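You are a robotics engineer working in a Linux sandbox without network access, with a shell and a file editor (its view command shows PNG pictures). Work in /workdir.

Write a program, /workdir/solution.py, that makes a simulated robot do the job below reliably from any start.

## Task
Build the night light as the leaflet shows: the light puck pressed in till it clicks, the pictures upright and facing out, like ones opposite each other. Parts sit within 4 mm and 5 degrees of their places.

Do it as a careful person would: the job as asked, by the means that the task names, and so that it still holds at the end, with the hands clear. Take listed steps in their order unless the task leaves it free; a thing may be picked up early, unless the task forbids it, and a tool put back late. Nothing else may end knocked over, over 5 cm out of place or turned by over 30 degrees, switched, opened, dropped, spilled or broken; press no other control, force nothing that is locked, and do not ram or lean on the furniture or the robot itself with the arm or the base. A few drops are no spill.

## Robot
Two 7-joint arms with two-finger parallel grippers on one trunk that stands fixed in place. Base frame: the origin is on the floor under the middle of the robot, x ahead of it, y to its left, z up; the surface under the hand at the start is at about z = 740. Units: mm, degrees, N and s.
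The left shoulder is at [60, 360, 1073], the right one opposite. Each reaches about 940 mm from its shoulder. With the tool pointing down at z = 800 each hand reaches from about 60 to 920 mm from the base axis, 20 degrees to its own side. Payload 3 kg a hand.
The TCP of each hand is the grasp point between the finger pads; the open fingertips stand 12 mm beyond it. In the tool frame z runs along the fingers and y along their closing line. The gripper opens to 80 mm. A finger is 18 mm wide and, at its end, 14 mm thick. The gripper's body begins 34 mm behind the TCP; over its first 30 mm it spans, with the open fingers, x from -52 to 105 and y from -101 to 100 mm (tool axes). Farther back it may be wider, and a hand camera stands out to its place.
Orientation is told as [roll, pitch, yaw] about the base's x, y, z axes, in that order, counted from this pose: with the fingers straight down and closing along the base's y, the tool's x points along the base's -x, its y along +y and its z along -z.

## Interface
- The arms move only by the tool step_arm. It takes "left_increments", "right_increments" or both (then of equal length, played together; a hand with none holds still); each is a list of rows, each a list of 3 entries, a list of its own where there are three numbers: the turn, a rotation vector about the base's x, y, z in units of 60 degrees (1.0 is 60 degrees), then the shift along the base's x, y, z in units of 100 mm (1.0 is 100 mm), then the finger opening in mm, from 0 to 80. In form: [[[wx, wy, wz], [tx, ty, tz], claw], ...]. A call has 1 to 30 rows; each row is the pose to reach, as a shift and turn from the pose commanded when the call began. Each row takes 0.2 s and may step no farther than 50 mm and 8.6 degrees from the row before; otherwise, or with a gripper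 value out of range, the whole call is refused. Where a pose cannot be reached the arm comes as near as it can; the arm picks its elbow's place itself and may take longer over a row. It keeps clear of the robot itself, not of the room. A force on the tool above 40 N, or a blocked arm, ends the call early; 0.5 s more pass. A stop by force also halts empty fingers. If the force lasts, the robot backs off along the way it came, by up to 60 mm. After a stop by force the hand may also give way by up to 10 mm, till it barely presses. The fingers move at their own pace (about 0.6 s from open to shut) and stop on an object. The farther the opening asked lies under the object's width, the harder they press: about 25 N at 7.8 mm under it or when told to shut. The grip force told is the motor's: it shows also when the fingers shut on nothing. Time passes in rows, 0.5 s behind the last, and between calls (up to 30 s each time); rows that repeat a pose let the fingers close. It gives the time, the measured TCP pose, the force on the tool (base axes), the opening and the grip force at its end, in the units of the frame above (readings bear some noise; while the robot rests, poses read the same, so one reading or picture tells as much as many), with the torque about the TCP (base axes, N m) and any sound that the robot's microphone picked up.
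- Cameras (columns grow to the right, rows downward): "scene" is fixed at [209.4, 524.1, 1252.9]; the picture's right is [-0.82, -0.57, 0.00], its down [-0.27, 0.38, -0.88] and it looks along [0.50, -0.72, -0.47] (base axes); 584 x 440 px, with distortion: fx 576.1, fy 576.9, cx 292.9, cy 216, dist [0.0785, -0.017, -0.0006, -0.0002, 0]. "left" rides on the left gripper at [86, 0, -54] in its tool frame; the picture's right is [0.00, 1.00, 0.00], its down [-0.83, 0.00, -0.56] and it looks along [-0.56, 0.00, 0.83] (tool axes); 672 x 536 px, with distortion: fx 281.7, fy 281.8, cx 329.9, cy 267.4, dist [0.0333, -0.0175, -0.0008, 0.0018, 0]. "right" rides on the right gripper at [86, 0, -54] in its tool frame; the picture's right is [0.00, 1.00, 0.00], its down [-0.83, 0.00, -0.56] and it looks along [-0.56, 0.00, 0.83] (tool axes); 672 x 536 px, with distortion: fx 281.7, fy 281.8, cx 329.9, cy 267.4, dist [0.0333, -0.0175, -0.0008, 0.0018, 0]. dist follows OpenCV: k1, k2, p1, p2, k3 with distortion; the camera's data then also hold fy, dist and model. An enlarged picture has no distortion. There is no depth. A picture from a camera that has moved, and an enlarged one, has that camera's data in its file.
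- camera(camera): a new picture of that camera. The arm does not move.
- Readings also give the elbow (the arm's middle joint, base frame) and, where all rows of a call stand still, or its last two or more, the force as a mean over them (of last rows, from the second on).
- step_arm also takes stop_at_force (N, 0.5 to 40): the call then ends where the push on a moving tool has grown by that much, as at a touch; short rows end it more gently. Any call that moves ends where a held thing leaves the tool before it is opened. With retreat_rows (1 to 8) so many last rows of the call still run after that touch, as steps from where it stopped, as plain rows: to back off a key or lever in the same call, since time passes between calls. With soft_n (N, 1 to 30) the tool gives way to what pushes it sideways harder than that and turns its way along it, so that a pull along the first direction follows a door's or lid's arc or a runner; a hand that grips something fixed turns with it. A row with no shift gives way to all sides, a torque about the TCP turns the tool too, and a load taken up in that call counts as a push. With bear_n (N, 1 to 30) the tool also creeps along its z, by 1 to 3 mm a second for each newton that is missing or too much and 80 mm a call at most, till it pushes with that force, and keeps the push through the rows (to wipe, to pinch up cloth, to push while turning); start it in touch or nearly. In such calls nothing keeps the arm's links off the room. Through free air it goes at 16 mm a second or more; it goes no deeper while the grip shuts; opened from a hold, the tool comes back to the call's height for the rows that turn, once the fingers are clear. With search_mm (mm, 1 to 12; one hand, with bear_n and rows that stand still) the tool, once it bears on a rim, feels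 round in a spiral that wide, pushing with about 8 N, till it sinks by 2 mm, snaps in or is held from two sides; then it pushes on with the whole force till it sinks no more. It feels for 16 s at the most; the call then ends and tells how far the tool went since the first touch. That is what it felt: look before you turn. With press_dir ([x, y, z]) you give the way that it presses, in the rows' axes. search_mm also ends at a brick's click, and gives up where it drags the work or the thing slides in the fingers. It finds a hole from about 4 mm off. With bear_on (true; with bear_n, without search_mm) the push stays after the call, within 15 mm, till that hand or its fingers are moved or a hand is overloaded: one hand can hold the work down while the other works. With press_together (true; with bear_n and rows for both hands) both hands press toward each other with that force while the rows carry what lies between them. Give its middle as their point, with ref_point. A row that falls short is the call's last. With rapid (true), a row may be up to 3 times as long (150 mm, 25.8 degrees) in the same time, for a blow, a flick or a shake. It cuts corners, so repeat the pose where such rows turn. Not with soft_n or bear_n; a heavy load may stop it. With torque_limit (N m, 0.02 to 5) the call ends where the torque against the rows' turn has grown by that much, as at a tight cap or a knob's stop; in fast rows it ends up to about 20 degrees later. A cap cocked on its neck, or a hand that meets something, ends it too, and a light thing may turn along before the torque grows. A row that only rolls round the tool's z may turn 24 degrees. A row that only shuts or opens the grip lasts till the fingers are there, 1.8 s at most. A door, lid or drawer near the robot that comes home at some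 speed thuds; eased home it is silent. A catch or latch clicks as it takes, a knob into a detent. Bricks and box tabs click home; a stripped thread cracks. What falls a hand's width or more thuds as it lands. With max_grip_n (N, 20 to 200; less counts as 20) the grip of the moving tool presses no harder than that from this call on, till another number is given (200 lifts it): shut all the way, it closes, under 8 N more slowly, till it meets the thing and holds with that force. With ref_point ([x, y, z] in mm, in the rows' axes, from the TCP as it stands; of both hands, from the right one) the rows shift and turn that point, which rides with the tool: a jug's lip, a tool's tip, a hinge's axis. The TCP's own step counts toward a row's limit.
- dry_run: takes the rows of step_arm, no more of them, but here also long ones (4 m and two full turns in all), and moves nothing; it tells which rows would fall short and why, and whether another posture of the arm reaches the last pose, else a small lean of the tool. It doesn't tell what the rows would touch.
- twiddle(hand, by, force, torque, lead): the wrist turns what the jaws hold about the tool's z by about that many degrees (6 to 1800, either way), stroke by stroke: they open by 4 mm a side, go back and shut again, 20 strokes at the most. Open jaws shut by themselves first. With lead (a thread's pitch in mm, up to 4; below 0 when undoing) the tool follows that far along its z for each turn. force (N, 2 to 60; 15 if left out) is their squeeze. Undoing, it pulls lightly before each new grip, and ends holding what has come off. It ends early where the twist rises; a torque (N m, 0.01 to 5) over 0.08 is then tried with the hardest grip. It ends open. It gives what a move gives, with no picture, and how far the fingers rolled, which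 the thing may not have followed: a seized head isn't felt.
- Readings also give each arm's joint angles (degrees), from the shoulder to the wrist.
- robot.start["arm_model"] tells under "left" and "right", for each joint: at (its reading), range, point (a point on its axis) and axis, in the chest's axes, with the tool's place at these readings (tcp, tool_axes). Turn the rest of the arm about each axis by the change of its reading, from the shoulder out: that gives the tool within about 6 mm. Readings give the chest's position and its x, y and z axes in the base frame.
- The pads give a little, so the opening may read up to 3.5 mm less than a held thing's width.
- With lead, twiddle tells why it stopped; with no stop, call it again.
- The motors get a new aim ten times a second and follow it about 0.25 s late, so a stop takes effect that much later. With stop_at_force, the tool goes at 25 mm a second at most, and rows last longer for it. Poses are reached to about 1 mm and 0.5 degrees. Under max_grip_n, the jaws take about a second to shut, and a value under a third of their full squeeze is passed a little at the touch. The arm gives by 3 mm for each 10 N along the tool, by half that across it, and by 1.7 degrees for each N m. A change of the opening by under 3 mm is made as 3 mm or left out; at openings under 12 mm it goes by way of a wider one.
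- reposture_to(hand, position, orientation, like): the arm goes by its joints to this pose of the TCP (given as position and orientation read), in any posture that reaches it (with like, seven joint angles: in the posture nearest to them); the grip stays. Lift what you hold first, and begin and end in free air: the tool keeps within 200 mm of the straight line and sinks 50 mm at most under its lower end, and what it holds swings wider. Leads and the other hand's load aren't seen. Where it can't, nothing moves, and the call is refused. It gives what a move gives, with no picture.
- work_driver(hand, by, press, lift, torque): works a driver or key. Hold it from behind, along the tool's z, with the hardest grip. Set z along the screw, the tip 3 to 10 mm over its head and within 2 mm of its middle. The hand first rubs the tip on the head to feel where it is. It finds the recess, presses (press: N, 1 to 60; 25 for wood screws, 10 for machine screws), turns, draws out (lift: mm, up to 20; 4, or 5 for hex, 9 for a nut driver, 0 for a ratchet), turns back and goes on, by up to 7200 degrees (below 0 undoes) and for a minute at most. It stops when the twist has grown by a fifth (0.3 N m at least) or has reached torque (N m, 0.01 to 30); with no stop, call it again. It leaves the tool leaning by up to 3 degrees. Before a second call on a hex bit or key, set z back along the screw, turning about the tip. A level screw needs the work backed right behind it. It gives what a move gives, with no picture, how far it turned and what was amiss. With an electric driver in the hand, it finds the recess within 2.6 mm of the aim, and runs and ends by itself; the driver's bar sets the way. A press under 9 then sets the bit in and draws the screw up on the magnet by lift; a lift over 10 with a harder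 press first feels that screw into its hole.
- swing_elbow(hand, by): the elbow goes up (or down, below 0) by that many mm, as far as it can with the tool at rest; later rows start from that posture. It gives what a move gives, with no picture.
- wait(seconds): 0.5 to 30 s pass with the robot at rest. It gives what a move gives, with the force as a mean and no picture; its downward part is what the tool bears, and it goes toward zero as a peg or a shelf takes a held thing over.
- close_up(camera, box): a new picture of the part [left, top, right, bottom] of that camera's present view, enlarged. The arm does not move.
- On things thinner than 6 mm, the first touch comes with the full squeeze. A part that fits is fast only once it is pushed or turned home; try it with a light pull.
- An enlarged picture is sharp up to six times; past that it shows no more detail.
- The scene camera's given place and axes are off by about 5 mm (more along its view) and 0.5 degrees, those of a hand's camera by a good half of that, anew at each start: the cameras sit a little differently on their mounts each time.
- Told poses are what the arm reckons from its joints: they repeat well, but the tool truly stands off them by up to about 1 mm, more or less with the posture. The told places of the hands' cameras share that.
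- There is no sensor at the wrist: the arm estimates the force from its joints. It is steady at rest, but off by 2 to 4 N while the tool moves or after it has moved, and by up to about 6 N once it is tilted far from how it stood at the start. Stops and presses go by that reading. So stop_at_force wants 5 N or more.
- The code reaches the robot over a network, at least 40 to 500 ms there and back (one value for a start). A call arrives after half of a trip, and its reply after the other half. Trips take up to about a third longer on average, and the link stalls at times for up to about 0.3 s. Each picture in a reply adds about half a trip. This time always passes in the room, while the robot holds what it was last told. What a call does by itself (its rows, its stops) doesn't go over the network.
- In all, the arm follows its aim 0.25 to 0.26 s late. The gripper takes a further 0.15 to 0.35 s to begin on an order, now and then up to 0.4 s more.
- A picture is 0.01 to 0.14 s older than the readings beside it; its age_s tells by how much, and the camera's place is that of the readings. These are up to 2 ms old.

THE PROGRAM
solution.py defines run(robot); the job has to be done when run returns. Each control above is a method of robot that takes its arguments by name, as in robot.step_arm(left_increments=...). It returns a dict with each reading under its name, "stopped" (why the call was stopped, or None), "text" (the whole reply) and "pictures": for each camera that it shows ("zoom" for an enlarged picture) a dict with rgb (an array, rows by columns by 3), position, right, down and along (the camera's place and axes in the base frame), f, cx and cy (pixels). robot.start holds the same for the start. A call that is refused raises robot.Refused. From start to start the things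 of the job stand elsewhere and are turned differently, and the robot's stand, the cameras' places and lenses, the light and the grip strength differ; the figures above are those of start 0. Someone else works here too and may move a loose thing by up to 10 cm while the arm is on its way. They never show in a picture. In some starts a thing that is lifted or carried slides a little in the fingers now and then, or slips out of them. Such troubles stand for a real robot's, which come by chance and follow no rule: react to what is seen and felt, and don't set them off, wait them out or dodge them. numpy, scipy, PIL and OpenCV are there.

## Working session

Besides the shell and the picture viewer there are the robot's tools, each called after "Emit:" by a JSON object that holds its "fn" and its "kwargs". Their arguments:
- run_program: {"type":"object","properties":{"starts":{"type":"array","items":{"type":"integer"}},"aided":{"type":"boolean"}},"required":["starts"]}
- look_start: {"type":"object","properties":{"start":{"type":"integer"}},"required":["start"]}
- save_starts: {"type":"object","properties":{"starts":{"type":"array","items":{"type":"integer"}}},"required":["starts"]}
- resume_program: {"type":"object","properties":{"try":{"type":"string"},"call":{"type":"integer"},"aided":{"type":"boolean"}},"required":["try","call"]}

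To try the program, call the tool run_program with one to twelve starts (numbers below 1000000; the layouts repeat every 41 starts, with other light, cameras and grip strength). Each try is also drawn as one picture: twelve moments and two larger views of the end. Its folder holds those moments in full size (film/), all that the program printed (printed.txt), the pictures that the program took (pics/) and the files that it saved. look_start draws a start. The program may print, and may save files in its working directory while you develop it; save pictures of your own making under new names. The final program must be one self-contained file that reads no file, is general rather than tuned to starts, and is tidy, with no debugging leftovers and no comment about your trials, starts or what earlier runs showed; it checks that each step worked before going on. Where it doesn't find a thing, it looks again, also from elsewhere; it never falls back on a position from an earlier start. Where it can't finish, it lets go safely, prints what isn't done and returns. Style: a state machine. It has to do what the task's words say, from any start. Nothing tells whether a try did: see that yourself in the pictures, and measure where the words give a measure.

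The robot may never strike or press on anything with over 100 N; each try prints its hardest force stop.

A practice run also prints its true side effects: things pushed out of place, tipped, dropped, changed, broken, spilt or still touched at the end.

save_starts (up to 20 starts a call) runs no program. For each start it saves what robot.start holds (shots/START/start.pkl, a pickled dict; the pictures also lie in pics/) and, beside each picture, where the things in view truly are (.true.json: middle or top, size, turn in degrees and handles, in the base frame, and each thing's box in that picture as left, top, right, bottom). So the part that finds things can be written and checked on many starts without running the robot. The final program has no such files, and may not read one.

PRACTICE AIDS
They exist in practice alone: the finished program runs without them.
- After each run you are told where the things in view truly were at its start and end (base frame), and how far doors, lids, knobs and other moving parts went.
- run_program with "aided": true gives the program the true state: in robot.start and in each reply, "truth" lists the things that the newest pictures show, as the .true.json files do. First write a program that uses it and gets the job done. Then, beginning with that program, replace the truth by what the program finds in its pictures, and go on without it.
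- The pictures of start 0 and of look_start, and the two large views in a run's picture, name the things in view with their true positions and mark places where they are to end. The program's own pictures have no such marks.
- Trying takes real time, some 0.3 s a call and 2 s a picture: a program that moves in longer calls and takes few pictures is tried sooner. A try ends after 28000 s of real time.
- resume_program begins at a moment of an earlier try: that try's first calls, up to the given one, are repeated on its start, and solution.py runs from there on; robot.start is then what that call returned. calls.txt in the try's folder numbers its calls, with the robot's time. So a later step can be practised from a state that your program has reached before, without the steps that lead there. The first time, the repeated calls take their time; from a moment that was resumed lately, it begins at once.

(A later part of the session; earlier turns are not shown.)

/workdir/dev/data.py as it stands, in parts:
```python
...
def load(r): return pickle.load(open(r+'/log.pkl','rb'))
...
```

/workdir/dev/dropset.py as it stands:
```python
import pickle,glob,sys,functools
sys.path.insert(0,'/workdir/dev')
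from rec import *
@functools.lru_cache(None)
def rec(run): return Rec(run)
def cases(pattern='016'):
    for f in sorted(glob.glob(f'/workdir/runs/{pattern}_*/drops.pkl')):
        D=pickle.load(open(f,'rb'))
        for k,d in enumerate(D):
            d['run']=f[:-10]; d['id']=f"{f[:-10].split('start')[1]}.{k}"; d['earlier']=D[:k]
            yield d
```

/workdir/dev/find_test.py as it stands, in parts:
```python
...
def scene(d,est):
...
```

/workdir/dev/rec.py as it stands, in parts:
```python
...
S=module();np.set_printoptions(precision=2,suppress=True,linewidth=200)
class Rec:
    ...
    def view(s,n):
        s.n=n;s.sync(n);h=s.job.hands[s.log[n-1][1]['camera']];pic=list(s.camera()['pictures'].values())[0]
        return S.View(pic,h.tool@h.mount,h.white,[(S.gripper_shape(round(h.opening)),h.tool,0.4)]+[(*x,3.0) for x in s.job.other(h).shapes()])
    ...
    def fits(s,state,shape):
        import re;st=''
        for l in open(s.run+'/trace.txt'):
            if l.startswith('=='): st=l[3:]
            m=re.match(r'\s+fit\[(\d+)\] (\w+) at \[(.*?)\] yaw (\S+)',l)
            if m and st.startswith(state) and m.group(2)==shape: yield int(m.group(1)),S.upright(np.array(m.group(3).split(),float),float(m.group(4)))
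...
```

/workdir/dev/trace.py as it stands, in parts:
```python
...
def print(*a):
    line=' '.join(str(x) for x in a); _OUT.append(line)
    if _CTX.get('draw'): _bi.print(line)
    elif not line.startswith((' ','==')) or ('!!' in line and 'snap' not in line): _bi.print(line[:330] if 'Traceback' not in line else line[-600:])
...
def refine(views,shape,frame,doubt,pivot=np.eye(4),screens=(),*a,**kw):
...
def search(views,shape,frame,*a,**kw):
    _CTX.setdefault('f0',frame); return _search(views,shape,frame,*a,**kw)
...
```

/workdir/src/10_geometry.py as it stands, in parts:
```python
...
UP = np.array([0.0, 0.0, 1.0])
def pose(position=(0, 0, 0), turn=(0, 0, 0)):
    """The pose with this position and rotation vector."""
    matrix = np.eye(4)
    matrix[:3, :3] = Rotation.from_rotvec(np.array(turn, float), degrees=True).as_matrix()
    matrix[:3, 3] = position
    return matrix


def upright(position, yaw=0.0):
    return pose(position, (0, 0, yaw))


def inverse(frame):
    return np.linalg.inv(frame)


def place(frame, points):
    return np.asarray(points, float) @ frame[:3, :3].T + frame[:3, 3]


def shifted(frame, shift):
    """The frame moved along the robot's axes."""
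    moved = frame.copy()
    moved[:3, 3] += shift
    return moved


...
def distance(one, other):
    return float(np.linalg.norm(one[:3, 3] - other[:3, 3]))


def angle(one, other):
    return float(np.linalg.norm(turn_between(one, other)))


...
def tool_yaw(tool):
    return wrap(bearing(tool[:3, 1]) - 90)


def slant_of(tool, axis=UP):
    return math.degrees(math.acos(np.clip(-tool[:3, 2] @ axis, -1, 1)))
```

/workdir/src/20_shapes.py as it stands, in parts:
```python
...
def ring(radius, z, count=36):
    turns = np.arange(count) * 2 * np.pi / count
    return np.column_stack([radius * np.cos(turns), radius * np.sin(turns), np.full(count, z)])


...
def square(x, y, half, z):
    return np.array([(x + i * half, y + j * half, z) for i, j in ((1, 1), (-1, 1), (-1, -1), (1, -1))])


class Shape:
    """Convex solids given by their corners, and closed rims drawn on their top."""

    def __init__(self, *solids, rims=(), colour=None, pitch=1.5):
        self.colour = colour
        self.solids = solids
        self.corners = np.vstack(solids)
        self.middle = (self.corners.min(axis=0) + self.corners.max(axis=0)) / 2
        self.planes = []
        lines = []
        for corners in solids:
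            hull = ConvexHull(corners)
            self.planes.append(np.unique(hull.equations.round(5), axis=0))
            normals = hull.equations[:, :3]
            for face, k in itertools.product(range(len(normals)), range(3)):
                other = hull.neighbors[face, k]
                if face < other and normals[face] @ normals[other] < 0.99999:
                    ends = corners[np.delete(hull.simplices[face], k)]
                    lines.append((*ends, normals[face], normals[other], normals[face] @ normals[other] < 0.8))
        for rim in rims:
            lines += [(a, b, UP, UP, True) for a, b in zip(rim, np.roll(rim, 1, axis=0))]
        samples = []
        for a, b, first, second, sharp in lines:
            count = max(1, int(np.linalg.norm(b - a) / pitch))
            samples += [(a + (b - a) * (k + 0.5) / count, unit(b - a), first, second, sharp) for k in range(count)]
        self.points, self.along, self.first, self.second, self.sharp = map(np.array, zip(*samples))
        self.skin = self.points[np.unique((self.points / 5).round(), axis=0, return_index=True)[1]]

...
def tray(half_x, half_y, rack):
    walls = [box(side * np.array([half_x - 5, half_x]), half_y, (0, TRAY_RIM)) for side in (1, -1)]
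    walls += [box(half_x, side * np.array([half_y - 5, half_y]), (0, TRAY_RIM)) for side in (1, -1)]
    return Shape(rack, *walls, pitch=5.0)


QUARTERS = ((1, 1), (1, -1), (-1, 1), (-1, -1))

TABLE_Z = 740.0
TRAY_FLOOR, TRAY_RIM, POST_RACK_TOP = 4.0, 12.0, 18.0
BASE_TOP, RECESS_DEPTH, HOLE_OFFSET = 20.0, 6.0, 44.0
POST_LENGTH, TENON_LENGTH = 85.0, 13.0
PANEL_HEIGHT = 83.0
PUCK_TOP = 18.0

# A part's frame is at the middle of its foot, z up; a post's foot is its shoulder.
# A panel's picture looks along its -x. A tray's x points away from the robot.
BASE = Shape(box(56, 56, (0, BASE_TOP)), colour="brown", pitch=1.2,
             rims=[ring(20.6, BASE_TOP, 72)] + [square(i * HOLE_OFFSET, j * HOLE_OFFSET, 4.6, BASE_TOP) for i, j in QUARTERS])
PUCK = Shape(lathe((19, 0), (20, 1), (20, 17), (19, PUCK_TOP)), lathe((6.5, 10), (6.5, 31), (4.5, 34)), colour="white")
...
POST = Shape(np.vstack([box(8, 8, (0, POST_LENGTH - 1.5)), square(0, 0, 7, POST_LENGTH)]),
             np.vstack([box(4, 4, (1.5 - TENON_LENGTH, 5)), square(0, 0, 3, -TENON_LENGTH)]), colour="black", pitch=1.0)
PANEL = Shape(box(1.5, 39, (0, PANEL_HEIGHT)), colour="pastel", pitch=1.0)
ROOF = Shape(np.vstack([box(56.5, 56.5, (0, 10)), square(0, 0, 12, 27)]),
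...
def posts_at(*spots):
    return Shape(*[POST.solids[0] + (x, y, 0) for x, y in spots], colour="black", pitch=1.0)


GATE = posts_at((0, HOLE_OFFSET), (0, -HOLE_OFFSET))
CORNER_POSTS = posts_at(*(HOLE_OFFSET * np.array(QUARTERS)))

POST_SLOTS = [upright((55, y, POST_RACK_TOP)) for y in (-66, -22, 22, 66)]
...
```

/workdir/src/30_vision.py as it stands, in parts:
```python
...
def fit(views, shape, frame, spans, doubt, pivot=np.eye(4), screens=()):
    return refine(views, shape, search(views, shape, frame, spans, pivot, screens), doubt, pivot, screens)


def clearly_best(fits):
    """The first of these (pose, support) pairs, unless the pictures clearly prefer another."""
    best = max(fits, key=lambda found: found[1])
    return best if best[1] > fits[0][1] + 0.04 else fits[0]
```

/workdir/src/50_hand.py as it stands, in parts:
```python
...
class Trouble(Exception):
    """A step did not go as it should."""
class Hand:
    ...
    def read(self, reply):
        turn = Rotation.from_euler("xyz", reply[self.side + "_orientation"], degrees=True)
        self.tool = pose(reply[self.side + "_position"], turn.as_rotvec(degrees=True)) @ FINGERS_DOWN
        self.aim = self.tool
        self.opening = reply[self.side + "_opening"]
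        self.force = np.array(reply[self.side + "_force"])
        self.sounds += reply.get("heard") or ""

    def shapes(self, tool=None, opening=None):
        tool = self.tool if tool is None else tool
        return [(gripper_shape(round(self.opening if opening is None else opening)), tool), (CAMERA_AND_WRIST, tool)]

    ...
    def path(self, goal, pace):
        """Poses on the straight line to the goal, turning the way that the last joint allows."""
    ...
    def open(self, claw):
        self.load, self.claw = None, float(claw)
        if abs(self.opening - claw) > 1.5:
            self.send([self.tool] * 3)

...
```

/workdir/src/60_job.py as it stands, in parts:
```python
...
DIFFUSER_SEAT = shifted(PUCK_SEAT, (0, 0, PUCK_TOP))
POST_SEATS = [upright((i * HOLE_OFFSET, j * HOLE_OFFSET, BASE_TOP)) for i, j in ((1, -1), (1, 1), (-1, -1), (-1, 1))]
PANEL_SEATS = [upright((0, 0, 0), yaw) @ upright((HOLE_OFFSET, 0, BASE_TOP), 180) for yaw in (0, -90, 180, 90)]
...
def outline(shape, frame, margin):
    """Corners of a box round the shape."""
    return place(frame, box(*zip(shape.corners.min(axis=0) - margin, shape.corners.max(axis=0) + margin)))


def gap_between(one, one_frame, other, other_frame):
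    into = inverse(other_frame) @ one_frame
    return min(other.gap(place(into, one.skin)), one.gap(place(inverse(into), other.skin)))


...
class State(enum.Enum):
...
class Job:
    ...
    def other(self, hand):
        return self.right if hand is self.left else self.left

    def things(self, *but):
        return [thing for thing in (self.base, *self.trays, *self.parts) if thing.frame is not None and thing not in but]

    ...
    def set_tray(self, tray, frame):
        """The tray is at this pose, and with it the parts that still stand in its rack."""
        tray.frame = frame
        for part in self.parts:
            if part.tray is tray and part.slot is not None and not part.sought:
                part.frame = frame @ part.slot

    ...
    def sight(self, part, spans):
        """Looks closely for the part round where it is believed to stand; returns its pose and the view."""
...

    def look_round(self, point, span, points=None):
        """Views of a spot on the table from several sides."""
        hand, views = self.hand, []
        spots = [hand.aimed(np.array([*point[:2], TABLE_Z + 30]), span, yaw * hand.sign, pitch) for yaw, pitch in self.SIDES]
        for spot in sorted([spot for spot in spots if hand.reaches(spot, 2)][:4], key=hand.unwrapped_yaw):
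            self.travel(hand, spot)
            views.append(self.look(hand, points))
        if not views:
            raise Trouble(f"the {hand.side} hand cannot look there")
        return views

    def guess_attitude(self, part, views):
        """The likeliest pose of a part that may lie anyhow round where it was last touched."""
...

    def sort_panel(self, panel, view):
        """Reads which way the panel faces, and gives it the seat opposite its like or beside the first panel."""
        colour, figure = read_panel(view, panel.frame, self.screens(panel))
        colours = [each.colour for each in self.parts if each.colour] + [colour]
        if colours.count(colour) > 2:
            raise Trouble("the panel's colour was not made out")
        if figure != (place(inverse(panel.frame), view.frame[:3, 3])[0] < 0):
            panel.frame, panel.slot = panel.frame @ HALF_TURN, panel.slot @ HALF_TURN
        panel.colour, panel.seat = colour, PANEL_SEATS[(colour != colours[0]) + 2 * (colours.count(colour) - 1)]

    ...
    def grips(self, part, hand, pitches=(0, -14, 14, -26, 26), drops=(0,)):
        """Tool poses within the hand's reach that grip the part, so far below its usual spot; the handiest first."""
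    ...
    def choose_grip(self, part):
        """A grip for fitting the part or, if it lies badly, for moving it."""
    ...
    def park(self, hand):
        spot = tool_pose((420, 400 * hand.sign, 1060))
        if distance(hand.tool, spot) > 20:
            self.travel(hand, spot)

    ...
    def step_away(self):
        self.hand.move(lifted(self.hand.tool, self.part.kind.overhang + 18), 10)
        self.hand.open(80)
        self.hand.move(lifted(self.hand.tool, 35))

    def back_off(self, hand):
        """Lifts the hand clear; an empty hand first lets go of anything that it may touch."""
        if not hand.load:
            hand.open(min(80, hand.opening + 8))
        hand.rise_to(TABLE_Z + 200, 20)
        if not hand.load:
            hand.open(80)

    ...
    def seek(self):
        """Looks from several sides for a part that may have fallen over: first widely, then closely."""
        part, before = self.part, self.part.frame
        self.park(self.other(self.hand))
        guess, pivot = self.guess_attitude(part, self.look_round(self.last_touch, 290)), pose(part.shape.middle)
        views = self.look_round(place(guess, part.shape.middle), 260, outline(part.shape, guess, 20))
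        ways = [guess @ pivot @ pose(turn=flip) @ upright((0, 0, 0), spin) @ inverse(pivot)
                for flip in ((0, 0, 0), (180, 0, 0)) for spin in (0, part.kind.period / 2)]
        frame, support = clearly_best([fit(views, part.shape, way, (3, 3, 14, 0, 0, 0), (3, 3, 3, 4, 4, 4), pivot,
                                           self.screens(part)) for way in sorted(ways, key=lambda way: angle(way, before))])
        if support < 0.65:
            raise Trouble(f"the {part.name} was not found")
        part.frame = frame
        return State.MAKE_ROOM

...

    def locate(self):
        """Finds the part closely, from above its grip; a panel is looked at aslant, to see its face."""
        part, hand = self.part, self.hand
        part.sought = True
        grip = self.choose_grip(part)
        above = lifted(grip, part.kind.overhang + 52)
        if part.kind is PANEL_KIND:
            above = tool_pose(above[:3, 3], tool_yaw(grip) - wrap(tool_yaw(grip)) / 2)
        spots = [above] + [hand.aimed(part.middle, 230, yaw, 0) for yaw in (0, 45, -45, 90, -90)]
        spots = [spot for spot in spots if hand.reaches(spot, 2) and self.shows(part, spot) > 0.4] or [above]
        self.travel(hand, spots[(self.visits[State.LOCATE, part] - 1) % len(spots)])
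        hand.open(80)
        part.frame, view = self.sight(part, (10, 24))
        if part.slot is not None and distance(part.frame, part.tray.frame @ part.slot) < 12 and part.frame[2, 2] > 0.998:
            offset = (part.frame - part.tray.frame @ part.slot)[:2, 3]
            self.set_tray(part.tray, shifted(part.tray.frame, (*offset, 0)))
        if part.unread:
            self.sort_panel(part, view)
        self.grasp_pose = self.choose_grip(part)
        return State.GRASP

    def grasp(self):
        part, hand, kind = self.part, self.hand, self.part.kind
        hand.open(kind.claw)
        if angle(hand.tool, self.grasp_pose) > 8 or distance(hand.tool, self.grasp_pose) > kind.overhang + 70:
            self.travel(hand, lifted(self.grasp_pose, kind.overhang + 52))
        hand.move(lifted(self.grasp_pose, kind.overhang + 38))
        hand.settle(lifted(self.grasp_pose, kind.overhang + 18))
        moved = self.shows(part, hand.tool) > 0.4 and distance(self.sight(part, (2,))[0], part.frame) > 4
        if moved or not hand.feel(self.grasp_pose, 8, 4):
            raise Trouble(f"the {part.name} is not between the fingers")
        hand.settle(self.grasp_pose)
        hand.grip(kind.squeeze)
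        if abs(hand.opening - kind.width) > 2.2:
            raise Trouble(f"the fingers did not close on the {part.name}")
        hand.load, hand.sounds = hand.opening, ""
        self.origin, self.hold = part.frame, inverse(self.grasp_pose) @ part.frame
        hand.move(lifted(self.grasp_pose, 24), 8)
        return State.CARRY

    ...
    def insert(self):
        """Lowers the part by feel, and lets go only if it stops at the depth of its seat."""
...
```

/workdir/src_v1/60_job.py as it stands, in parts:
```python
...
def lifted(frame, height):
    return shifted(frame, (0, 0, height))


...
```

View /workdir/pics/t.png

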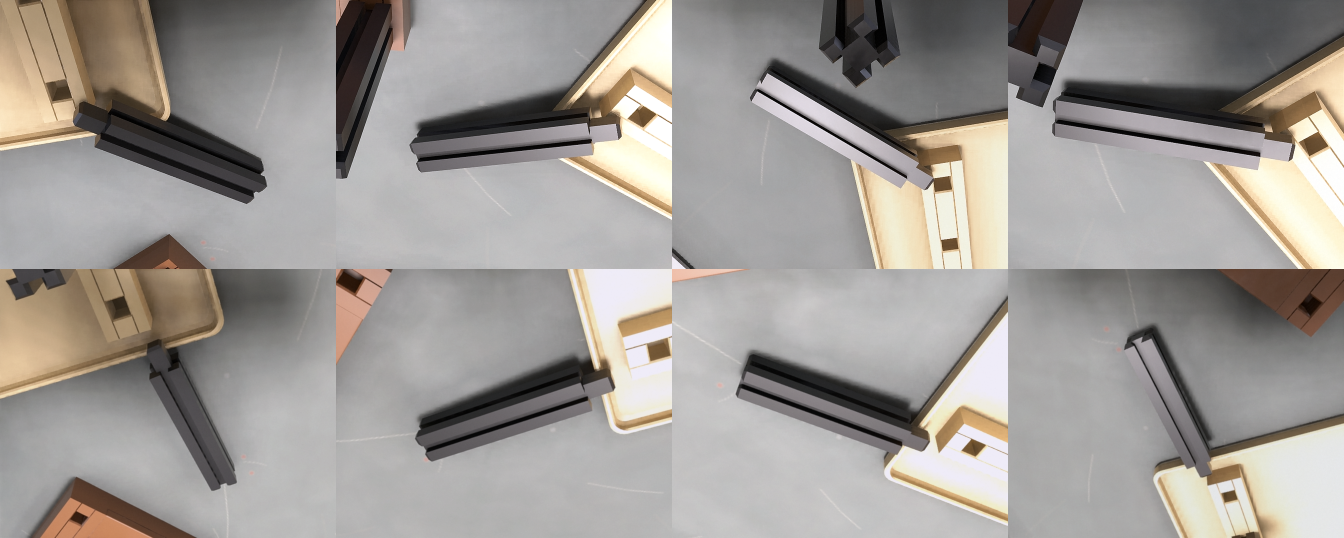

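```bash
cd /workdir && cat > dev/close_test.py <<'E'
"""close fits of fallen posts, on recorded seeks: from the recorded wide guess."""
import sys,re,time;sys.path.insert(0,'/workdir/dev')
from dropset import *
import find_test as F
def seeks(pattern):
    for run in sorted(glob.glob('/workdir/runs/'+pattern)):
        R=rec(run); txt=open(run+'/trace.txt').read()
        for m in re.finditer(r'== seek (\w+) \[(\d+)\].*?(?=\n== )',txt,re.S):
            ns=sorted({int(n) for n in re.findall(r'fit\[(\d+)\]',m.group(0))})
            if len(ns)<2: continue
            pics=[n for n in R.files if int(m.group(2))<n<=ns[-1]]
            yield run[-3:],R,m.group(1),[n for n in pics if n<=ns[0]],[n for n in pics if n>ns[0]],int(m.group(2))
def world(R,n,name):
    """scene from the truth; returns the fallen one's truth"""
    job=R.job; seen={}
    for _,_,r in R.log[:n]:
        got={}
        for x in r.get('truth') or []: got.setdefault(x['name'],[]).append(x)
        for k,v in got.items():
            if len(v)>=len(seen.get(k,[])): seen[k]=v
    U=lambda x,z,dy=0: S.upright((*x['centre'][:2],z),x['yaw']+dy)
    job.base.frame=U(seen['lamp base'][0],740); job.trays[0].frame=U(seen['beige lamp tray'][0],740,90); job.trays[1].frame=U(seen['green lamp tray'][0],740,90)
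    for p in job.parts: p.frame=None
    job.parts[0].frame=U(seen['light puck'][0],754); job.parts[1].frame=U(seen['yellow diffuser'][0],772)
    posts=sorted(seen['lamp post'],key=lambda x:-(x['tilt']+abs(x['centre'][2]-795)))
    for p,x in zip(job.parts[3:6],posts[1:]): p.frame=U(x,x['centre'][2]-36)
    return job,job.parts[2],posts[0]
def guesses():
    out=[];cnt={}
    for id,R,name,wide,close,n0 in seeks('023_*'):
        cnt[id]=cnt.get(id,0)+1
        if cnt[id]>3: continue
        job,part,true=world(R,close[-1],name); part.frame=job.trays[0].frame@S.POST_SLOTS[0]
        job.last_touch=np.array(true['centre'])+(30,30,0)
        g=job.guess_attitude(part,[R.view(n) for n in wide])
        out.append((id,R.run,close,g,true,[(t.shape is S.POST and 'POST' or next(k for k,v in vars(S).items() if v is t.shape),t.frame) for t in job.things(part)]))
    est={}
    for f in ('/tmp/est164.pkl','/tmp/est175.pkl'): est.update(pickle.load(open(f,'rb')))
    for d in cases('019'):
        if d['name']=='post' and d['true'] and d['close']:
            R,job,part,_,_=F.scene(d,est)
            out.append((d['id'],R.run,d['close'],est[d['run'],d['index']],d['true'],[(next(k for k,v in vars(S).items() if v is t.shape),t.frame) for t in job.things(part)]))
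    pickle.dump(out,open('/tmp/guesses.pkl','wb'))
if __name__=='__main__': guesses()
E
python3 dev/close_test.py && cat > /tmp/c.py <<'E'
import sys,time;sys.path.insert(0,'/workdir/dev')
from dropset import *
piv=S.pose(S.POST.middle)
def groove():
    sh=S.Shape(*S.POST.solids,colour='black',pitch=1.0)
    add=[]
    for k in range(4):
        Rz=S.upright((0,0,0),90*k)[:3,:3]
        for y in(-2,2):
            for z in np.arange(1,84,1.0): add.append((Rz@(8,y,z),S.UP,Rz@(1,0,0),Rz@(1,0,0),True))
    for name,col in zip(('points','along','first','second','sharp'),zip(*add)): setattr(sh,name,np.concatenate([getattr(sh,name),np.array(col)]))
    return sh
shape=groove() if sys.argv[1]=='g' else S.POST
for id,run,close,g,true,scr in pickle.load(open('/tmp/guesses.pkl','rb')):
    R=rec(run); V=[R.view(n) for n in close]; screens=[(getattr(S,k),f,-0.3) for k,f in scr]; t0=time.process_time(); fits=[]
    for flip in(0,180):
        for spin in(0,22,45,67):
            w=g@piv@S.pose(turn=(flip,0,0))@S.upright((0,0,0),spin)@S.inverse(piv)
            w=S.search(V,shape,w,(5,5,16,0,0,0),piv,screens)
            fits.append((*S.refine(V,shape,w,(3,3,3,4,4,8),piv,screens,(1.4,1,.7,.7,.5)),flip))
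    f,s,fl=max(fits,key=lambda x:x[1]); o=max(x[1] for x in fits if x[2]!=fl)
    print(id.ljust(6),f"t{true['tilt']:3d} ->{np.degrees(np.arccos(f[2,2])):4.0f} d{np.linalg.norm(S.place(f,S.POST.middle)-true['centre']):4.1f} roll{np.degrees(np.arcsin(min(abs(f[2,0]),abs(f[2,1])))):3.0f} s{s:.2f}/{o:.2f} {time.process_time()-t0:.0f}s",flush=True)
E
(python3 /tmp/c.py p > /tmp/a.txt 2>&1 & python3 /tmp/c.py g > /tmp/b.txt 2>&1; wait); paste /tmp/a.txt <(cut -c12- /tmp/b.txt)
```

```text
246    t 99 ->  98 d 7.4 roll 10 s0.68/0.67 3s	 ->  99 d 1.2 roll 11 s0.89/0.74 6s
246    t 99 ->  99 d 2.3 roll 33 s0.70/0.62 3s	 ->  99 d 1.6 roll 10 s0.93/0.63 6s
246    t 99 ->  99 d 8.3 roll 16 s0.63/0.60 3s	 ->  99 d 1.4 roll 10 s0.93/0.59 6s
247    t  0 ->   0 d 3.5 roll  0 s0.87/0.76 3s	 ->   0 d 3.5 roll  0 s0.90/0.83 6s
247    t 95 ->  94 d 5.7 roll 15 s0.68/0.64 3s	 ->  95 d 1.5 roll  0 s0.87/0.74 6s
247    t 95 ->  92 d 6.5 roll  3 s0.67/0.63 3s	 ->  94 d 1.9 roll  0 s0.80/0.61 7s
248    t 96 ->  96 d11.4 roll  2 s0.69/0.64 3s	 ->  97 d 2.1 roll  0 s0.93/0.85 6s
248    t 96 ->  96 d 2.0 roll  0 s0.95/0.77 3s	 ->  96 d 2.0 roll  1 s0.94/0.80 6s
248    t 96 ->  89 d223.6 roll 19 s0.00/0.00 0s	 ->  89 d223.6 roll 19 s0.00/0.00 0s
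249    t 90 ->  90 d 1.8 roll  0 s0.96/0.78 3s	 ->  90 d 1.9 roll  0 s0.97/0.83 5s
249    t 90 ->  90 d 2.1 roll  0 s0.94/0.82 3s	 ->  90 d 2.1 roll  0 s0.95/0.87 6s
249    t 90 ->  90 d 1.1 roll  1 s0.97/0.82 3s	 ->  90 d 1.1 roll  0 s0.97/0.86 6s
164.2  t  0 ->   0 d 0.6 roll  0 s0.95/0.79 2s	 ->   0 d 0.6 roll  0 s0.96/0.89 3s
164.3  t 20 ->  17 d 4.2 roll  3 s0.87/0.82 2s	 ->  17 d 4.3 roll  3 s0.90/0.86 3s
164.4  t  0 ->   0 d 0.7 roll  0 s0.93/0.83 2s	 ->   0 d 1.0 roll  0 s0.92/0.86 4s
168.2  t 90 ->  90 d12.6 roll  0 s0.87/0.87 2s	 ->  90 d 1.0 roll  0 s0.96/0.92 3s
168.3  t  0 ->   2 d 3.3 roll  1 s0.83/0.81 2s	 ->   3 d 4.3 roll  1 s0.90/0.84 3s
168.4  t 22 -> 162 d 5.9 roll 11 s0.76/0.76 2s	 ->  18 d 5.1 roll  1 s0.77/0.75 4s
171.0  t  0 ->   0 d 1.4 roll  0 s0.94/0.82 2s	 ->   0 d 1.3 roll  0 s0.96/0.87 3s
175.0  t 90 ->  90 d 1.6 roll  0 s0.95/0.78 1s	 ->  90 d 1.6 roll  0 s0.95/0.77 3s
178.1  t 90 ->  90 d 1.0 roll  0 s0.85/0.77 3s	 ->  90 d 1.0 roll  0 s0.89/0.79 5s
178.2  t 90 ->  90 d 1.8 roll  0 s0.92/0.80 2s	 ->  90 d 1.8 roll  0 s0.94/0.85 3s
178.3  t  1 ->   1 d 2.2 roll  0 s0.90/0.81 2s	 ->   1 d 2.2 roll  0 s0.92/0.84 4s
182.1  t 96 ->  96 d 1.2 roll  0 s0.93/0.77 2s	 ->  96 d 1.2 roll  0 s0.95/0.82 5s
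182.2  t 84 ->  84 d 3.2 roll 42 s0.76/0.74 2s	 ->  84 d 0.9 roll  3 s0.94/0.82 3s
182.3  t 90 ->  90 d 1.0 roll  0 s0.98/0.81 3s	 ->  90 d 1.0 roll  0 s0.98/0.85 4s
182.4  t 90 ->  90 d 0.8 roll  0 s0.95/0.77 3s	 ->  90 d 0.8 roll  0 s0.97/0.83 5s
```

```bash
cd /workdir && cat > dev/sub.py <<'E'
def sub(p,*pairs):
    s=open('/workdir/'+p).read()
    for a,b in pairs:
        assert s.count(a)==1,(p,a,s.count(a))
        s=s.replace(a,b)
    open('/workdir/'+p,'w').write(s)
E
python3 - <<'E'
import sys;sys.path.insert(0,'/workdir/dev')
from sub import sub
sub('src/20_shapes.py',
('''class Shape:
    """Convex solids given by their corners, and closed rims drawn on their top."""

    def __init__(self, *solids, rims=(), colour=None, pitch=1.5):''','''def rims(*loops):
    """Marks round openings in a top face."""
    return [(a, b, UP) for loop in loops for a, b in zip(loop, np.roll(loop, 1, axis=0))]


def grooves(half, length):
    """Marks along a groove in each side of a square bar."""
    mouths = [np.array([(half, y, 0), (half, y, length), (1, 0, 0)]) for y in (-2, 2)]
    return [place(upright((0, 0, 0), yaw), mouth) for yaw in range(0, 360, 90) for mouth in mouths]


class Shape:
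    """Convex solids given by their corners, and marks: lines on their faces, each as two ends and a normal."""

    def __init__(self, *solids, marks=(), colour=None, pitch=1.5):'''),
('''        for rim in rims:
            lines += [(a, b, UP, UP, True) for a, b in zip(rim, np.roll(rim, 1, axis=0))]
''','''        lines += [(a, b, normal, normal, True) for a, b, normal in marks]
'''),
('''             rims=[ring(20.6, BASE_TOP, 72)] + [square(i * HOLE_OFFSET, j * HOLE_OFFSET, 4.6, BASE_TOP) for i, j in QUARTERS])''',
'''             marks=rims(ring(20.6, BASE_TOP, 72), *[square(x, y, 4.6, BASE_TOP) for x, y in HOLES]))'''),
('''square(0, 0, 3, -TENON_LENGTH)]), colour="black", pitch=1.0)''','''square(0, 0, 3, -TENON_LENGTH)]),
             marks=grooves(8, POST_LENGTH - 1.5), colour="black", pitch=1.0)'''),
('''QUARTERS = ((1, 1), (1, -1), (-1, 1), (-1, -1))

''',''),
('''PUCK_TOP = 18.0
''','''PUCK_TOP = 18.0
HOLES = HOLE_OFFSET * np.array([(1, -1), (1, 1), (-1, -1), (-1, 1)])
'''),
('''posts_at(*(HOLE_OFFSET * np.array(QUARTERS)))''','''posts_at(*HOLES)'''))
sub('src/60_job.py',('''[upright((i * HOLE_OFFSET, j * HOLE_OFFSET, BASE_TOP)) for i, j in ((1, -1), (1, 1), (-1, -1), (-1, 1))]''','''[upright((x, y, BASE_TOP)) for x, y in HOLES]'''))
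E
python3 build.py trace; cat > /tmp/cmp.sh <<'E'
r=$1; sed 's#/workdir/pics/fits#/tmp/fits'$2'#g' dev/replay.py > /tmp/replay$2.py
python3 /tmp/replay$2.py runs/$r new 2>&1 | grep 'fit\[.*POST \|DIVERGED\|Trace' > /tmp/new$2.txt
grep 'fit\[.*POST ' runs/$r/trace.txt > /tmp/old$2.txt
python3 - <<P
import re,numpy as np
def rd(f):
    D={}
    for l in open(f):
        m=re.match(r'\s*fit\[(\d+)\] POST at \[(.*?)\] yaw (\S+) lean \[(.*?)\].*support (\S+)',l)
        if m: D.setdefault(int(m[1]),np.array(m[2].split()+[m[3]]+m[4].split()+[m[5]],float))
        else: print(l[:80])
    return D
a,b=rd('/tmp/old$2.txt'),rd('/tmp/new$2.txt');k=[n for n in a if n in b];d=np.array([b[n]-a[n] for n in k])
print('$r',len(k),'of',len(a),'max',np.abs(d).max(0).round(2),'rms',np.sqrt((d**2).mean(0)).round(2),'support',np.min([a[n][-1] for n in k]),np.min([b[n][-1] for n in k]),d[:,-1].mean().round(3))
P
E
(bash /tmp/cmp.sh 021_start210 1; bash /tmp/cmp.sh 021_start214 1) & (bash /tmp/cmp.sh 021_start217 2; bash /tmp/cmp.sh 021_start219 2); wait
cat > /tmp/s.py <<'E'
import sys;sys.path.insert(0,'/workdir/dev')
from dropset import *
G=pickle.load(open('/tmp/guesses.pkl','rb'))
id,run,close,g,true,scr=G[2]; R=rec(run); V=[R.view(n) for n in close]; screens=[(getattr(S,k),f,-0.3) for k,f in scr]; piv=S.pose(S.POST.middle)
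fits=[S.refine(V,S.POST,S.search(V,S.POST,g@piv@S.pose(turn=(flip,0,0))@S.upright((0,0,0),spin)@S.inverse(piv),(5,5,16,0,0,0),piv,screens),(3,3,3,4,4,8),piv,screens,(1.4,1,.7,.7,.5)) for flip in(0,180) for spin in(0,22,45,67)]
f=max(fits,key=lambda x:x[1])[0]
for n,span in((269,10),(270,24),(295,10),(296,24),(303,2)):
    h,s=S.fit([R.view(n)],S.POST,f,(span,span,0,0,0,3),(3,3,.2,0,0,3),S.inverse(f)@S.upright(f[:3,3]),screens); print(n,(h-f)[:3,3],S.angle(h,f),s)
E
python3 /tmp/s.py
```

```text
021_start210 20 of 20 max [0.06 0.05 0.06 0.3  0.05 0.02 0.03] rms [0.03 0.02 0.02 0.14 0.02 0.01 0.02] support 0.89 0.92 0.013
021_start217 20 of 20 max [0.07 0.04 0.14 0.2  0.08 0.16 0.03] rms [0.03 0.02 0.05 0.08 0.03 0.04 0.02] support 0.86 0.89 0.016
DIVERGED at 113 step_arm

021_start214 3 of 20 max [0.05 0.05 0.08 0.   0.08 0.1  0.03] rms [0.03 0.04 0.05 0.   0.05 0.06 0.02] support 0.87 0.9 0.017
DIVERGED at 117 step_arm

021_start219 6 of 20 max [0.04 0.05 0.09 0.1  0.05 0.05 0.02] rms [0.03 0.03 0.05 0.07 0.03 0.03 0.02] support 0.92 0.94 0.013
269 [-8.33 -6.8   0.  ] 2.7156743700378496 0.46905518186724415
270 [-9.17 -5.55 -0.02] 2.9557588705387485 0.39216736227034604
295 [-0.07 -0.62  0.47] 0.10487045471203067 0.8314311547876814
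296 [-9.56 -6.64  0.07] 3.567709054587303 0.41777922880696344
303 [ 0.32 -0.31  0.37] 0.06389351914844357 0.9006340105405498
```

```bash
cd /workdir && python3 - <<'E'
import sys;sys.path.insert(0,'/workdir/dev')
from sub import sub
sub('src/60_job.py',
('''    def sort_panel(self, panel, view):''','''    def size_up(self, part, guess):
        """Looks closely, from several sides, at a part that may lie anyhow; returns its pose and a view."""
        shape, pivot, screens, fits = part.shape, pose(part.shape.middle), self.screens(part), []
        views = self.look_round(place(guess, shape.middle), 260, outline(shape, guess, 20))
        for flip, spin in itertools.product((0, 180), set(part.kind.period * np.arange(4) / 4)):
            way = guess @ pivot @ pose(turn=(flip, 0, 0)) @ upright((0, 0, 0), spin) @ inverse(pivot)
            way = search(views, shape, way, (5, 5, 16, 0, 0, 0), pivot, screens)
            fits.append(refine(views, shape, way, (3, 3, 3, 4, 4, 8), pivot, screens, (1.4, 1, 0.7, 0.7, 0.5)))
        frame, support = max(fits, key=lambda found: found[1] - angle(found[0], part.frame) / 6000)
        if support < 0.7:
            raise Trouble(f"the {part.name} was not made out")
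        return frame, views[0]

    def sort_panel(self, panel, view):'''),
('''        part, before = self.part, self.part.frame
        self.park(self.other(self.hand))
        guess, pivot = self.guess_attitude(part, self.look_round(self.last_touch, 290)), pose(part.shape.middle)
        views = self.look_round(place(guess, part.shape.middle), 260, outline(part.shape, guess, 20))
        ways = [guess @ pivot @ pose(turn=flip) @ upright((0, 0, 0), spin) @ inverse(pivot)
                for flip in ((0, 0, 0), (180, 0, 0)) for spin in (0, part.kind.period / 2)]
        frame, support = clearly_best([fit(views, part.shape, way, (3, 3, 14, 0, 0, 0), (3, 3, 3, 4, 4, 4), pivot,
                                           self.screens(part)) for way in sorted(ways, key=lambda way: angle(way, before))])
        if support < 0.65:
            raise Trouble(f"the {part.name} was not found")
        part.frame = frame
''','''        self.park(self.other(self.hand))
        guess = self.guess_attitude(self.part, self.look_round(self.last_touch, 290))
        self.part.frame, _ = self.size_up(self.part, guess)
'''),
('''    def locate(self):
        """Finds the part closely, from above its grip; a panel is looked at aslant, to see its face."""
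        part, hand = self.part, self.hand
        part.sought = True
        grip = self.choose_grip(part)
''','''    def locate(self):
        part = self.part
        part.sought = True
        self.hand.open(80)
        part.frame, view = self.size_up(part, part.frame) if part.frame[2, 2] < 0.99 else self.find_standing(part)
        if part.unread:
            self.sort_panel(part, view)
        self.grasp_pose = self.choose_grip(part)
        return State.GRASP

    def find_standing(self, part):
        """Finds the part closely, from above its grip if it shows from there; a panel is looked at aslant, to see its face."""
        hand, grip = self.hand, self.choose_grip(part)
'''),
('''        hand.open(80)
        part.frame, view = self.sight(part, (10, 24))
        if part.slot is not None and distance(part.frame, part.tray.frame @ part.slot) < 12 and part.frame[2, 2] > 0.998:
            offset = (part.frame - part.tray.frame @ part.slot)[:2, 3]
            self.set_tray(part.tray, shifted(part.tray.frame, (*offset, 0)))
        if part.unread:
            self.sort_panel(part, view)
        self.grasp_pose = self.choose_grip(part)
        return State.GRASP
''','''        frame, view = self.sight(part, (10, 24))
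        if part.slot is not None and distance(frame, part.tray.frame @ part.slot) < 12:
            self.set_tray(part.tray, shifted(part.tray.frame, (*(frame - part.tray.frame @ part.slot)[:2, 3], 0)))
        return frame, view
'''))
s=open('src/60_job.py').read()
a=s.index('    def find_standing(');b=s.index('    def grasp(self)')
blk=s[a:b];s=s[:a]+s[b:];s=s.replace('    def look_round(',blk+'    def look_round(');open('src/60_job.py','w').write(s)
E
grep -A16 'GRIP slant 45' runs/023_start249/trace.txt | cut -c1-220 | sed -n 9,17p; grep -A45 '== grasp post \[335' runs/023_start249/trace.txt | grep -v shows | cut -c1-170 | tail -34
cat > /tmp/p.py <<'E'
import sys;sys.path.insert(0,'/workdir/dev')
from close_test import *
R=rec('/workdir/runs/023_start248'); n=max(R.files); job,part,true=world(R,n,'post'); job.part=part
job.hand.gets_to=lambda t:True
G=pickle.load(open('/tmp/guesses.pkl','rb')); part.frame=G[7][3]; print(part.frame, true)
for g in job.grips(part,job.hand,(90,-90,70,-70,110,-110,135,-135),(0,21)):
    sol=[solid for rise in (0, 25, 50) for solid in job.hand.shapes(S.lifted(g, rise), 30)]
    print(g[:3,3],round(S.slant_of(g)),round(S.tool_yaw(g)),[(t.name,round(min(S.gap_between(s,f,t.shape,t.frame) for s,f in sol),1)) for t in job.things(part) if min(S.gap_between(s,f,t.shape,t.frame) for s,f in sol)<5])
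E
python3 /tmp/p.py
```

```text
    [298] l [574.8 279.5 799.4] [  0.3  45.1 171. ] F [-0.4  0.9  2.3] o 30.4 0.0    q [ -40   34   42  133 -163   25  -39]
    [299] l [574.3 280.7 798.4] [  0.3  45.2 170.5] F [-0.8  0.5  2.4] o 30.4 0.1    q [ -40   34   42  133 -164   25  -39]
    shows post 1.00
    fit[300] POST at [639.8  270.18 753.29] yaw -50.2 lean [ 95.93 -54.87] moved [ 1.5   0.04 -0.25] [-0.   -0.   -0.04] support 0.87
    [301] l [574.2 280.7 758.9] [ -0.2  45.  170.5] F [-0.4  1.2  1.5] o 30.4 0.0 {'stop_at_force': 8} stopped in row 10 (left hand): the force on the tool changed by as much as was asked; the commanded pose now lies on 
GRASP: the post is not between the fingers
== survey post [301] cpu 77
    [302] l [574.3 280.7 758.9] [ -0.2  45.  170.4] F [-0.5  1.2  1.5] o 38.4 0.2    q [ -44   44   44  132 -164   30  -47]
    [303] l [574.4 281.5 940. ] [ -0.2  45.  170.5] F [-1.3  2.4  2.2] o 38.4 0.1    q [ -55   12   58  134 -153    5  -39]
    [346] l [574.  280.9 759. ] [  0.3  45.  170.9] F [-0.8  1.3  3.9] o 29.8 0.5    q [ -46   45   45  132 -163   31  -49]
    [347] l [573.9 281.1 758.8] [  0.1  45.  170.8] F [-1.3  0.6  4.9] o 16.1 30.8 {'max_grip_n': 40}   q [ -46   45   45  132 -163   31  -49]
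    [348] l [575.2 280.4 781.9] [  0.2  44.9 170.4] F [-1.   0.6  0.3] o 16.1 30.6    q [ -47   42   47  133 -162   28  -49]
== carry post [348] cpu 98
    dry every row is in reach
    [350] l [574.8 280.6 966.5] [  0.2  44.9 170.4] F [0.1 1.2 0.1] o 16.1 31.0    q [ -65   10   67  133 -148    1  -44]
    [351] l [614.7  92.7 965.5] [ -0.2 -33.1 -80.7] F [-2.7  0.5  0.2] o 16.1 30.9    q [-34  25  58 124  18  27 -77]
    [352] l [620.2  65.2 966. ] [ -0.1 -45.  -64.8] F [-1.6  2.2  2.7] o 16.1 31.0    q [-37  33  67 129  29   4 -77]
    [353] l [620.3  63.7 881.1] [  0.  -44.9 -64.6] F [-2.   2.5  1.6] o 16.1 31.3    q [-30  45  60 128  25  -5 -81]
== align post [353] cpu 98
    fit[354] BASE at [680.62  34.27 739.49] yaw 25.0 lean [ 0. -0.] moved [-1.03 -3.77 -3.73] [-0.    0.   -0.28] support 0.96
    fit[355] POST at [622.97  56.89 815.32] yaw -64.1 lean [0.83 0.97] moved [ 0.   -1.21 -0.91] [0.74 0.93 0.5 ] support 0.96
    fit[355] POST at [622.67  57.55 815.78] yaw -64.0 lean [0.25 0.67] moved [-5.14  9.65 10.88] [0.16 0.63 0.6 ] support 0.94
    [356] l [618.8  64.3 843.6] [  1.  -46.1 -65.9] F [-0.7  0.   2.5] o 16.1 31.5    q [-30  53  58 127  22 -10 -84]
    [357] l [617.9  62.8 843.9] [  1.  -46.1 -66.4] F [-0.8  0.7  1.7] o 16.1 31.0    q [-30  53  58 127  21 -10 -84]
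    [358] l [619.2  63.3 842.1] [  0.3 -46.  -65.8] F [-1.3  0.1  2.2] o 16.1 31.0    q [-30  53  58 126  22  -9 -84]
    [359] l [617.8  63.1 843.1] [  1.  -46.1 -65.9] F [-0.9 -0.3  1.2] o 16.1 31.0    q [-30  53  58 127  22 -10 -84]
    fit[360] BASE at [680.68  34.49 739.55] yaw 25.1 lean [-0. -0.] moved [0.06 0.22 0.06] [-0.   -0.    0.05] support 0.98
    fit[361] POST at [622.08  54.74 777.42] yaw -64.8 lean [-0.74 -0.64] moved [ 0.38 -0.6  -0.06] [-0.77 -0.47 -0.14] support 0.95
    fit[361] POST at [621.71  55.58 777.89] yaw -64.7 lean [-1.05 -0.79] moved [-4.95 10.64 11.5 ] [-1.08 -0.62  0.01] support 0.93
    [362] l [619.5  63.3 844.3] [  0.5 -45.5 -66. ] F [-1.1  0.   1.1] o 16.1 31.0    q [-29  52  58 126  22  -8 -84]
    [363] l [617.8  63.6 843.2] [  0.6 -45.  -65.6] F [-0.7 -0.3  0.9] o 16.1 31.2    q [-29  51  57 127  22  -9 -83]
    [364] l [619.   62.9 843.3] [  0.6 -45.  -65.6] F [-1.1 -0.1  1.3] o 16.1 31.0    q [-29  52  57 126  22  -9 -83]
== insert post [364] cpu 98
    [365] l [618.8  63.8 832.8] [  0.4 -45.6 -65.4] F [-0.8  0.2  3. ] o 16.1 31.3 {'stop_at_force': 8}   q [-29  54  57 126  21 -10 -84]
    [366] l [618.5  62.3 828.1] [  0.6 -45.  -65.6] F [-1.6  0.9  2.3] o 16.1 30.8 {'stop_at_force': 10}   q [-28  54  56 126  21 -10 -84]
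    [367] l [618.4  63.1 825.2] [  0.5 -45.1 -65.6] F [-2.3  1.   9.5] o 16.1 31.7 {'stop_at_force': 8}   q [-28  54  56 126  21 -10 -84]
    [368] l [618.4  63.3 825.9] [  0.5 -45.1 -66.1] F [-1.5  1.4  1.8] o 23.9 0.1    q [-28  54  56 126  21 -10 -84]
   short 0.5
== check post [368] cpu 98
    [369] l [618.1  63.5 865.6] [  0.6 -45.  -66.1] F [-1.4  0.6  1.9] o 23.9 0.0    q [-30  48  59 128  22  -6 -81]
    [370] l [618.1  63.4 865.6] [  0.6 -45.1 -66.1] F [-1.6  0.5  2. ] o 80.0 0.0    q [-30  48  59 128  22  -7 -81]
    [371] l [617.6  63.7 900.7] [  0.5 -45.  -66. ] F [-1.6 -0.5  1.9] o 80.0 0.0    q [-32  43  61 129  23  -3 -78]
    fit[372] BASE at [680.04  34.82 739.52] yaw 25.0 lean [-0. -0.] moved [-0.64  0.32 -0.03] [-0.    0.   -0.08] support 0.98
[[ -0.11  -0.05  -0.99 680.47]
 [ -0.03   1.    -0.05 166.29]
 [  0.99   0.02  -0.12 758.42]
 [  0.     0.     0.     1.  ]] {'name': 'lamp post', 'centre': [645.0, 164.0, 757.0], 'size': [16.0, 16.0, 98.0], 'yaw': -87.0, 'tilt': 96, 'foot_top_z': [744.0, 771.0]}
[616.12 163.32 759.39] 27 3 [('beige tray', np.float64(-2.0))]
[636.95 164.28 759.39] 27 3 [('beige tray', np.float64(-2.5)), ('post', np.float64(-7.7))]
[616.12 163.32 759.39] 27 -177 [('beige tray', np.float64(-2.0))]
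[636.95 164.28 759.39] 27 -177 [('beige tray', np.float64(-2.5)), ('post', np.float64(-7.7))]
[616.12 163.32 758.68] 7 3 [('beige tray', np.float64(-2.0)), ('post', np.float64(-3.0))]
[636.95 164.28 758.68] 7 3 [('beige tray', np.float64(-2.5)), ('post', np.float64(-20.1))]
[616.12 163.32 758.68] 7 -177 [('beige tray', np.float64(-2.0)), ('post', np.float64(-3.0))]
[636.95 164.28 758.68] 7 -177 [('beige tray', np.float64(-2.5)), ('post', np.float64(-20.1))]
[616.12 163.32 759.1 ] 13 3 [('beige tray', np.float64(-2.0)), ('post', np.float64(-19.8))]
[636.95 164.28 759.1 ] 13 3 [('beige tray', np.float64(-2.5)), ('post', np.float64(-16.2))]
[616.12 163.32 759.1 ] 13 -177 [('beige tray', np.float64(-2.0)), ('post', np.float64(-19.8))]
[636.95 164.28 759.1 ] 13 -177 [('beige tray', np.float64(-2.5)), ('post', np.float64(-16.2))]
[616.12 163.32 759.51] 38 3 [('beige tray', np.float64(-2.0)), ('post', np.float64(-16.0))]
[636.95 164.28 759.51] 38 3 [('beige tray', np.float64(-2.5)), ('post', np.float64(-5.9))]
[616.12 163.32 759.51] 38 -177 [('beige tray', np.float64(-9.0)), ('post', np.float64(-16.0))]
[636.95 164.28 759.51] 38 -177 [('beige tray', np.float64(-11.8)), ('post', np.float64(-5.9))]
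```

```bash
cd /workdir && ls && wc -l src/*.py && cat build.py && cat dev/slip.py
```

```text
build.py
dev
mont.py
pics
runs
shots
solution.py
src
src_v1
src_v2
src_v3
start0
truth.txt
  104 src/10_geometry.py
  143 src/20_shapes.py
  198 src/30_vision.py
  105 src/40_finding.py
  172 src/50_hand.py
  746 src/60_job.py
 1468 total
import glob,sys
text='\n\n'.join(open(f).read().strip('\n')+'\n' for f in sorted(glob.glob('/workdir/src/*.py')))
if len(sys.argv)>1:
    for extra in sys.argv[1:]: text+='\n\n'+open(f'/workdir/dev/{extra}.py').read()
open('/workdir/solution.py','w').write(text)
# ---- development only: lets parts slip, so that their rescue is tried ----
import random as _rnd
_PLAN=dict(puck=0.0,diffuser=0.0,post=1.0,panel=0.0,roof=0.0); _MOST=dict(diffuser=1,post=3,panel=3,puck=1,roof=1); _UNTIL='panel'
_carry0=Job.carry
def _slip_carry(self):
    part,hand=self.part,self.hand
    if not hasattr(self,'rng'): self.rng=_rnd.Random(int(self.base.frame[0,3]*100)); self.count=collections.Counter()
    rng=self.rng
    if any(p.lying for p in self.parts) or self.origin[2,2]<0.99 or self.count[part.name]>=_MOST[part.name] or self.count[part]>1 or rng.random()>_PLAN[part.name]: return _carry0(self)
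    self.count[part.name]+=1; self.count[part]+=1
    start=hand.tool; top=self.cruise_height(hand,start)
    at=shifted(start,(rng.uniform(-6,6),rng.uniform(-6,6),rng.uniform(0.6,1)*(top-start[2,3]))); hand.rise_to(at[2,3]); hand.move(at)
    hand.open(part.kind.width+5); hand.send([hand.tool]*5)
    raise Trouble(f'DROPPED {part.name}')
Job.carry=_slip_carry
_next0=Job.next_part
def _slip_next(self):
    w=[p for p in self.parts if not p.fitted]
    return State.WITHDRAW if w and w[0].name==_UNTIL else _next0(self)
Job.next_part=_slip_next
_seek0=Job.seek
def _slip_seek(self):
    try: return _seek0(self)
    finally:
        p=self.part; c=[x for x in _CTX['truth'] or [] if p.name in x['name'] and 'tilt' in x]; x=min(c,key=lambda x:np.linalg.norm(p.middle-x['centre']),default=None)
        print('SEEK',p.name,p.middle.round(),'tilt',round(math.degrees(math.acos(np.clip(p.frame[2,2],-1,1)))),'true',x and (x['centre'],x['tilt']))
Job.seek=_slip_seek
_grasp0=Job.grasp
def _slip_grasp(self):
    g=self.grasp_pose
    if self.part.frame[2,2]<0.99: print('GRIP slant',round(slant_of(g)),'pitch',round(slant_of(g,self.part.frame[:3,2])),'yaw',round(tool_yaw(g)))
    return _grasp0(self)
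Job.grasp=_slip_grasp
```

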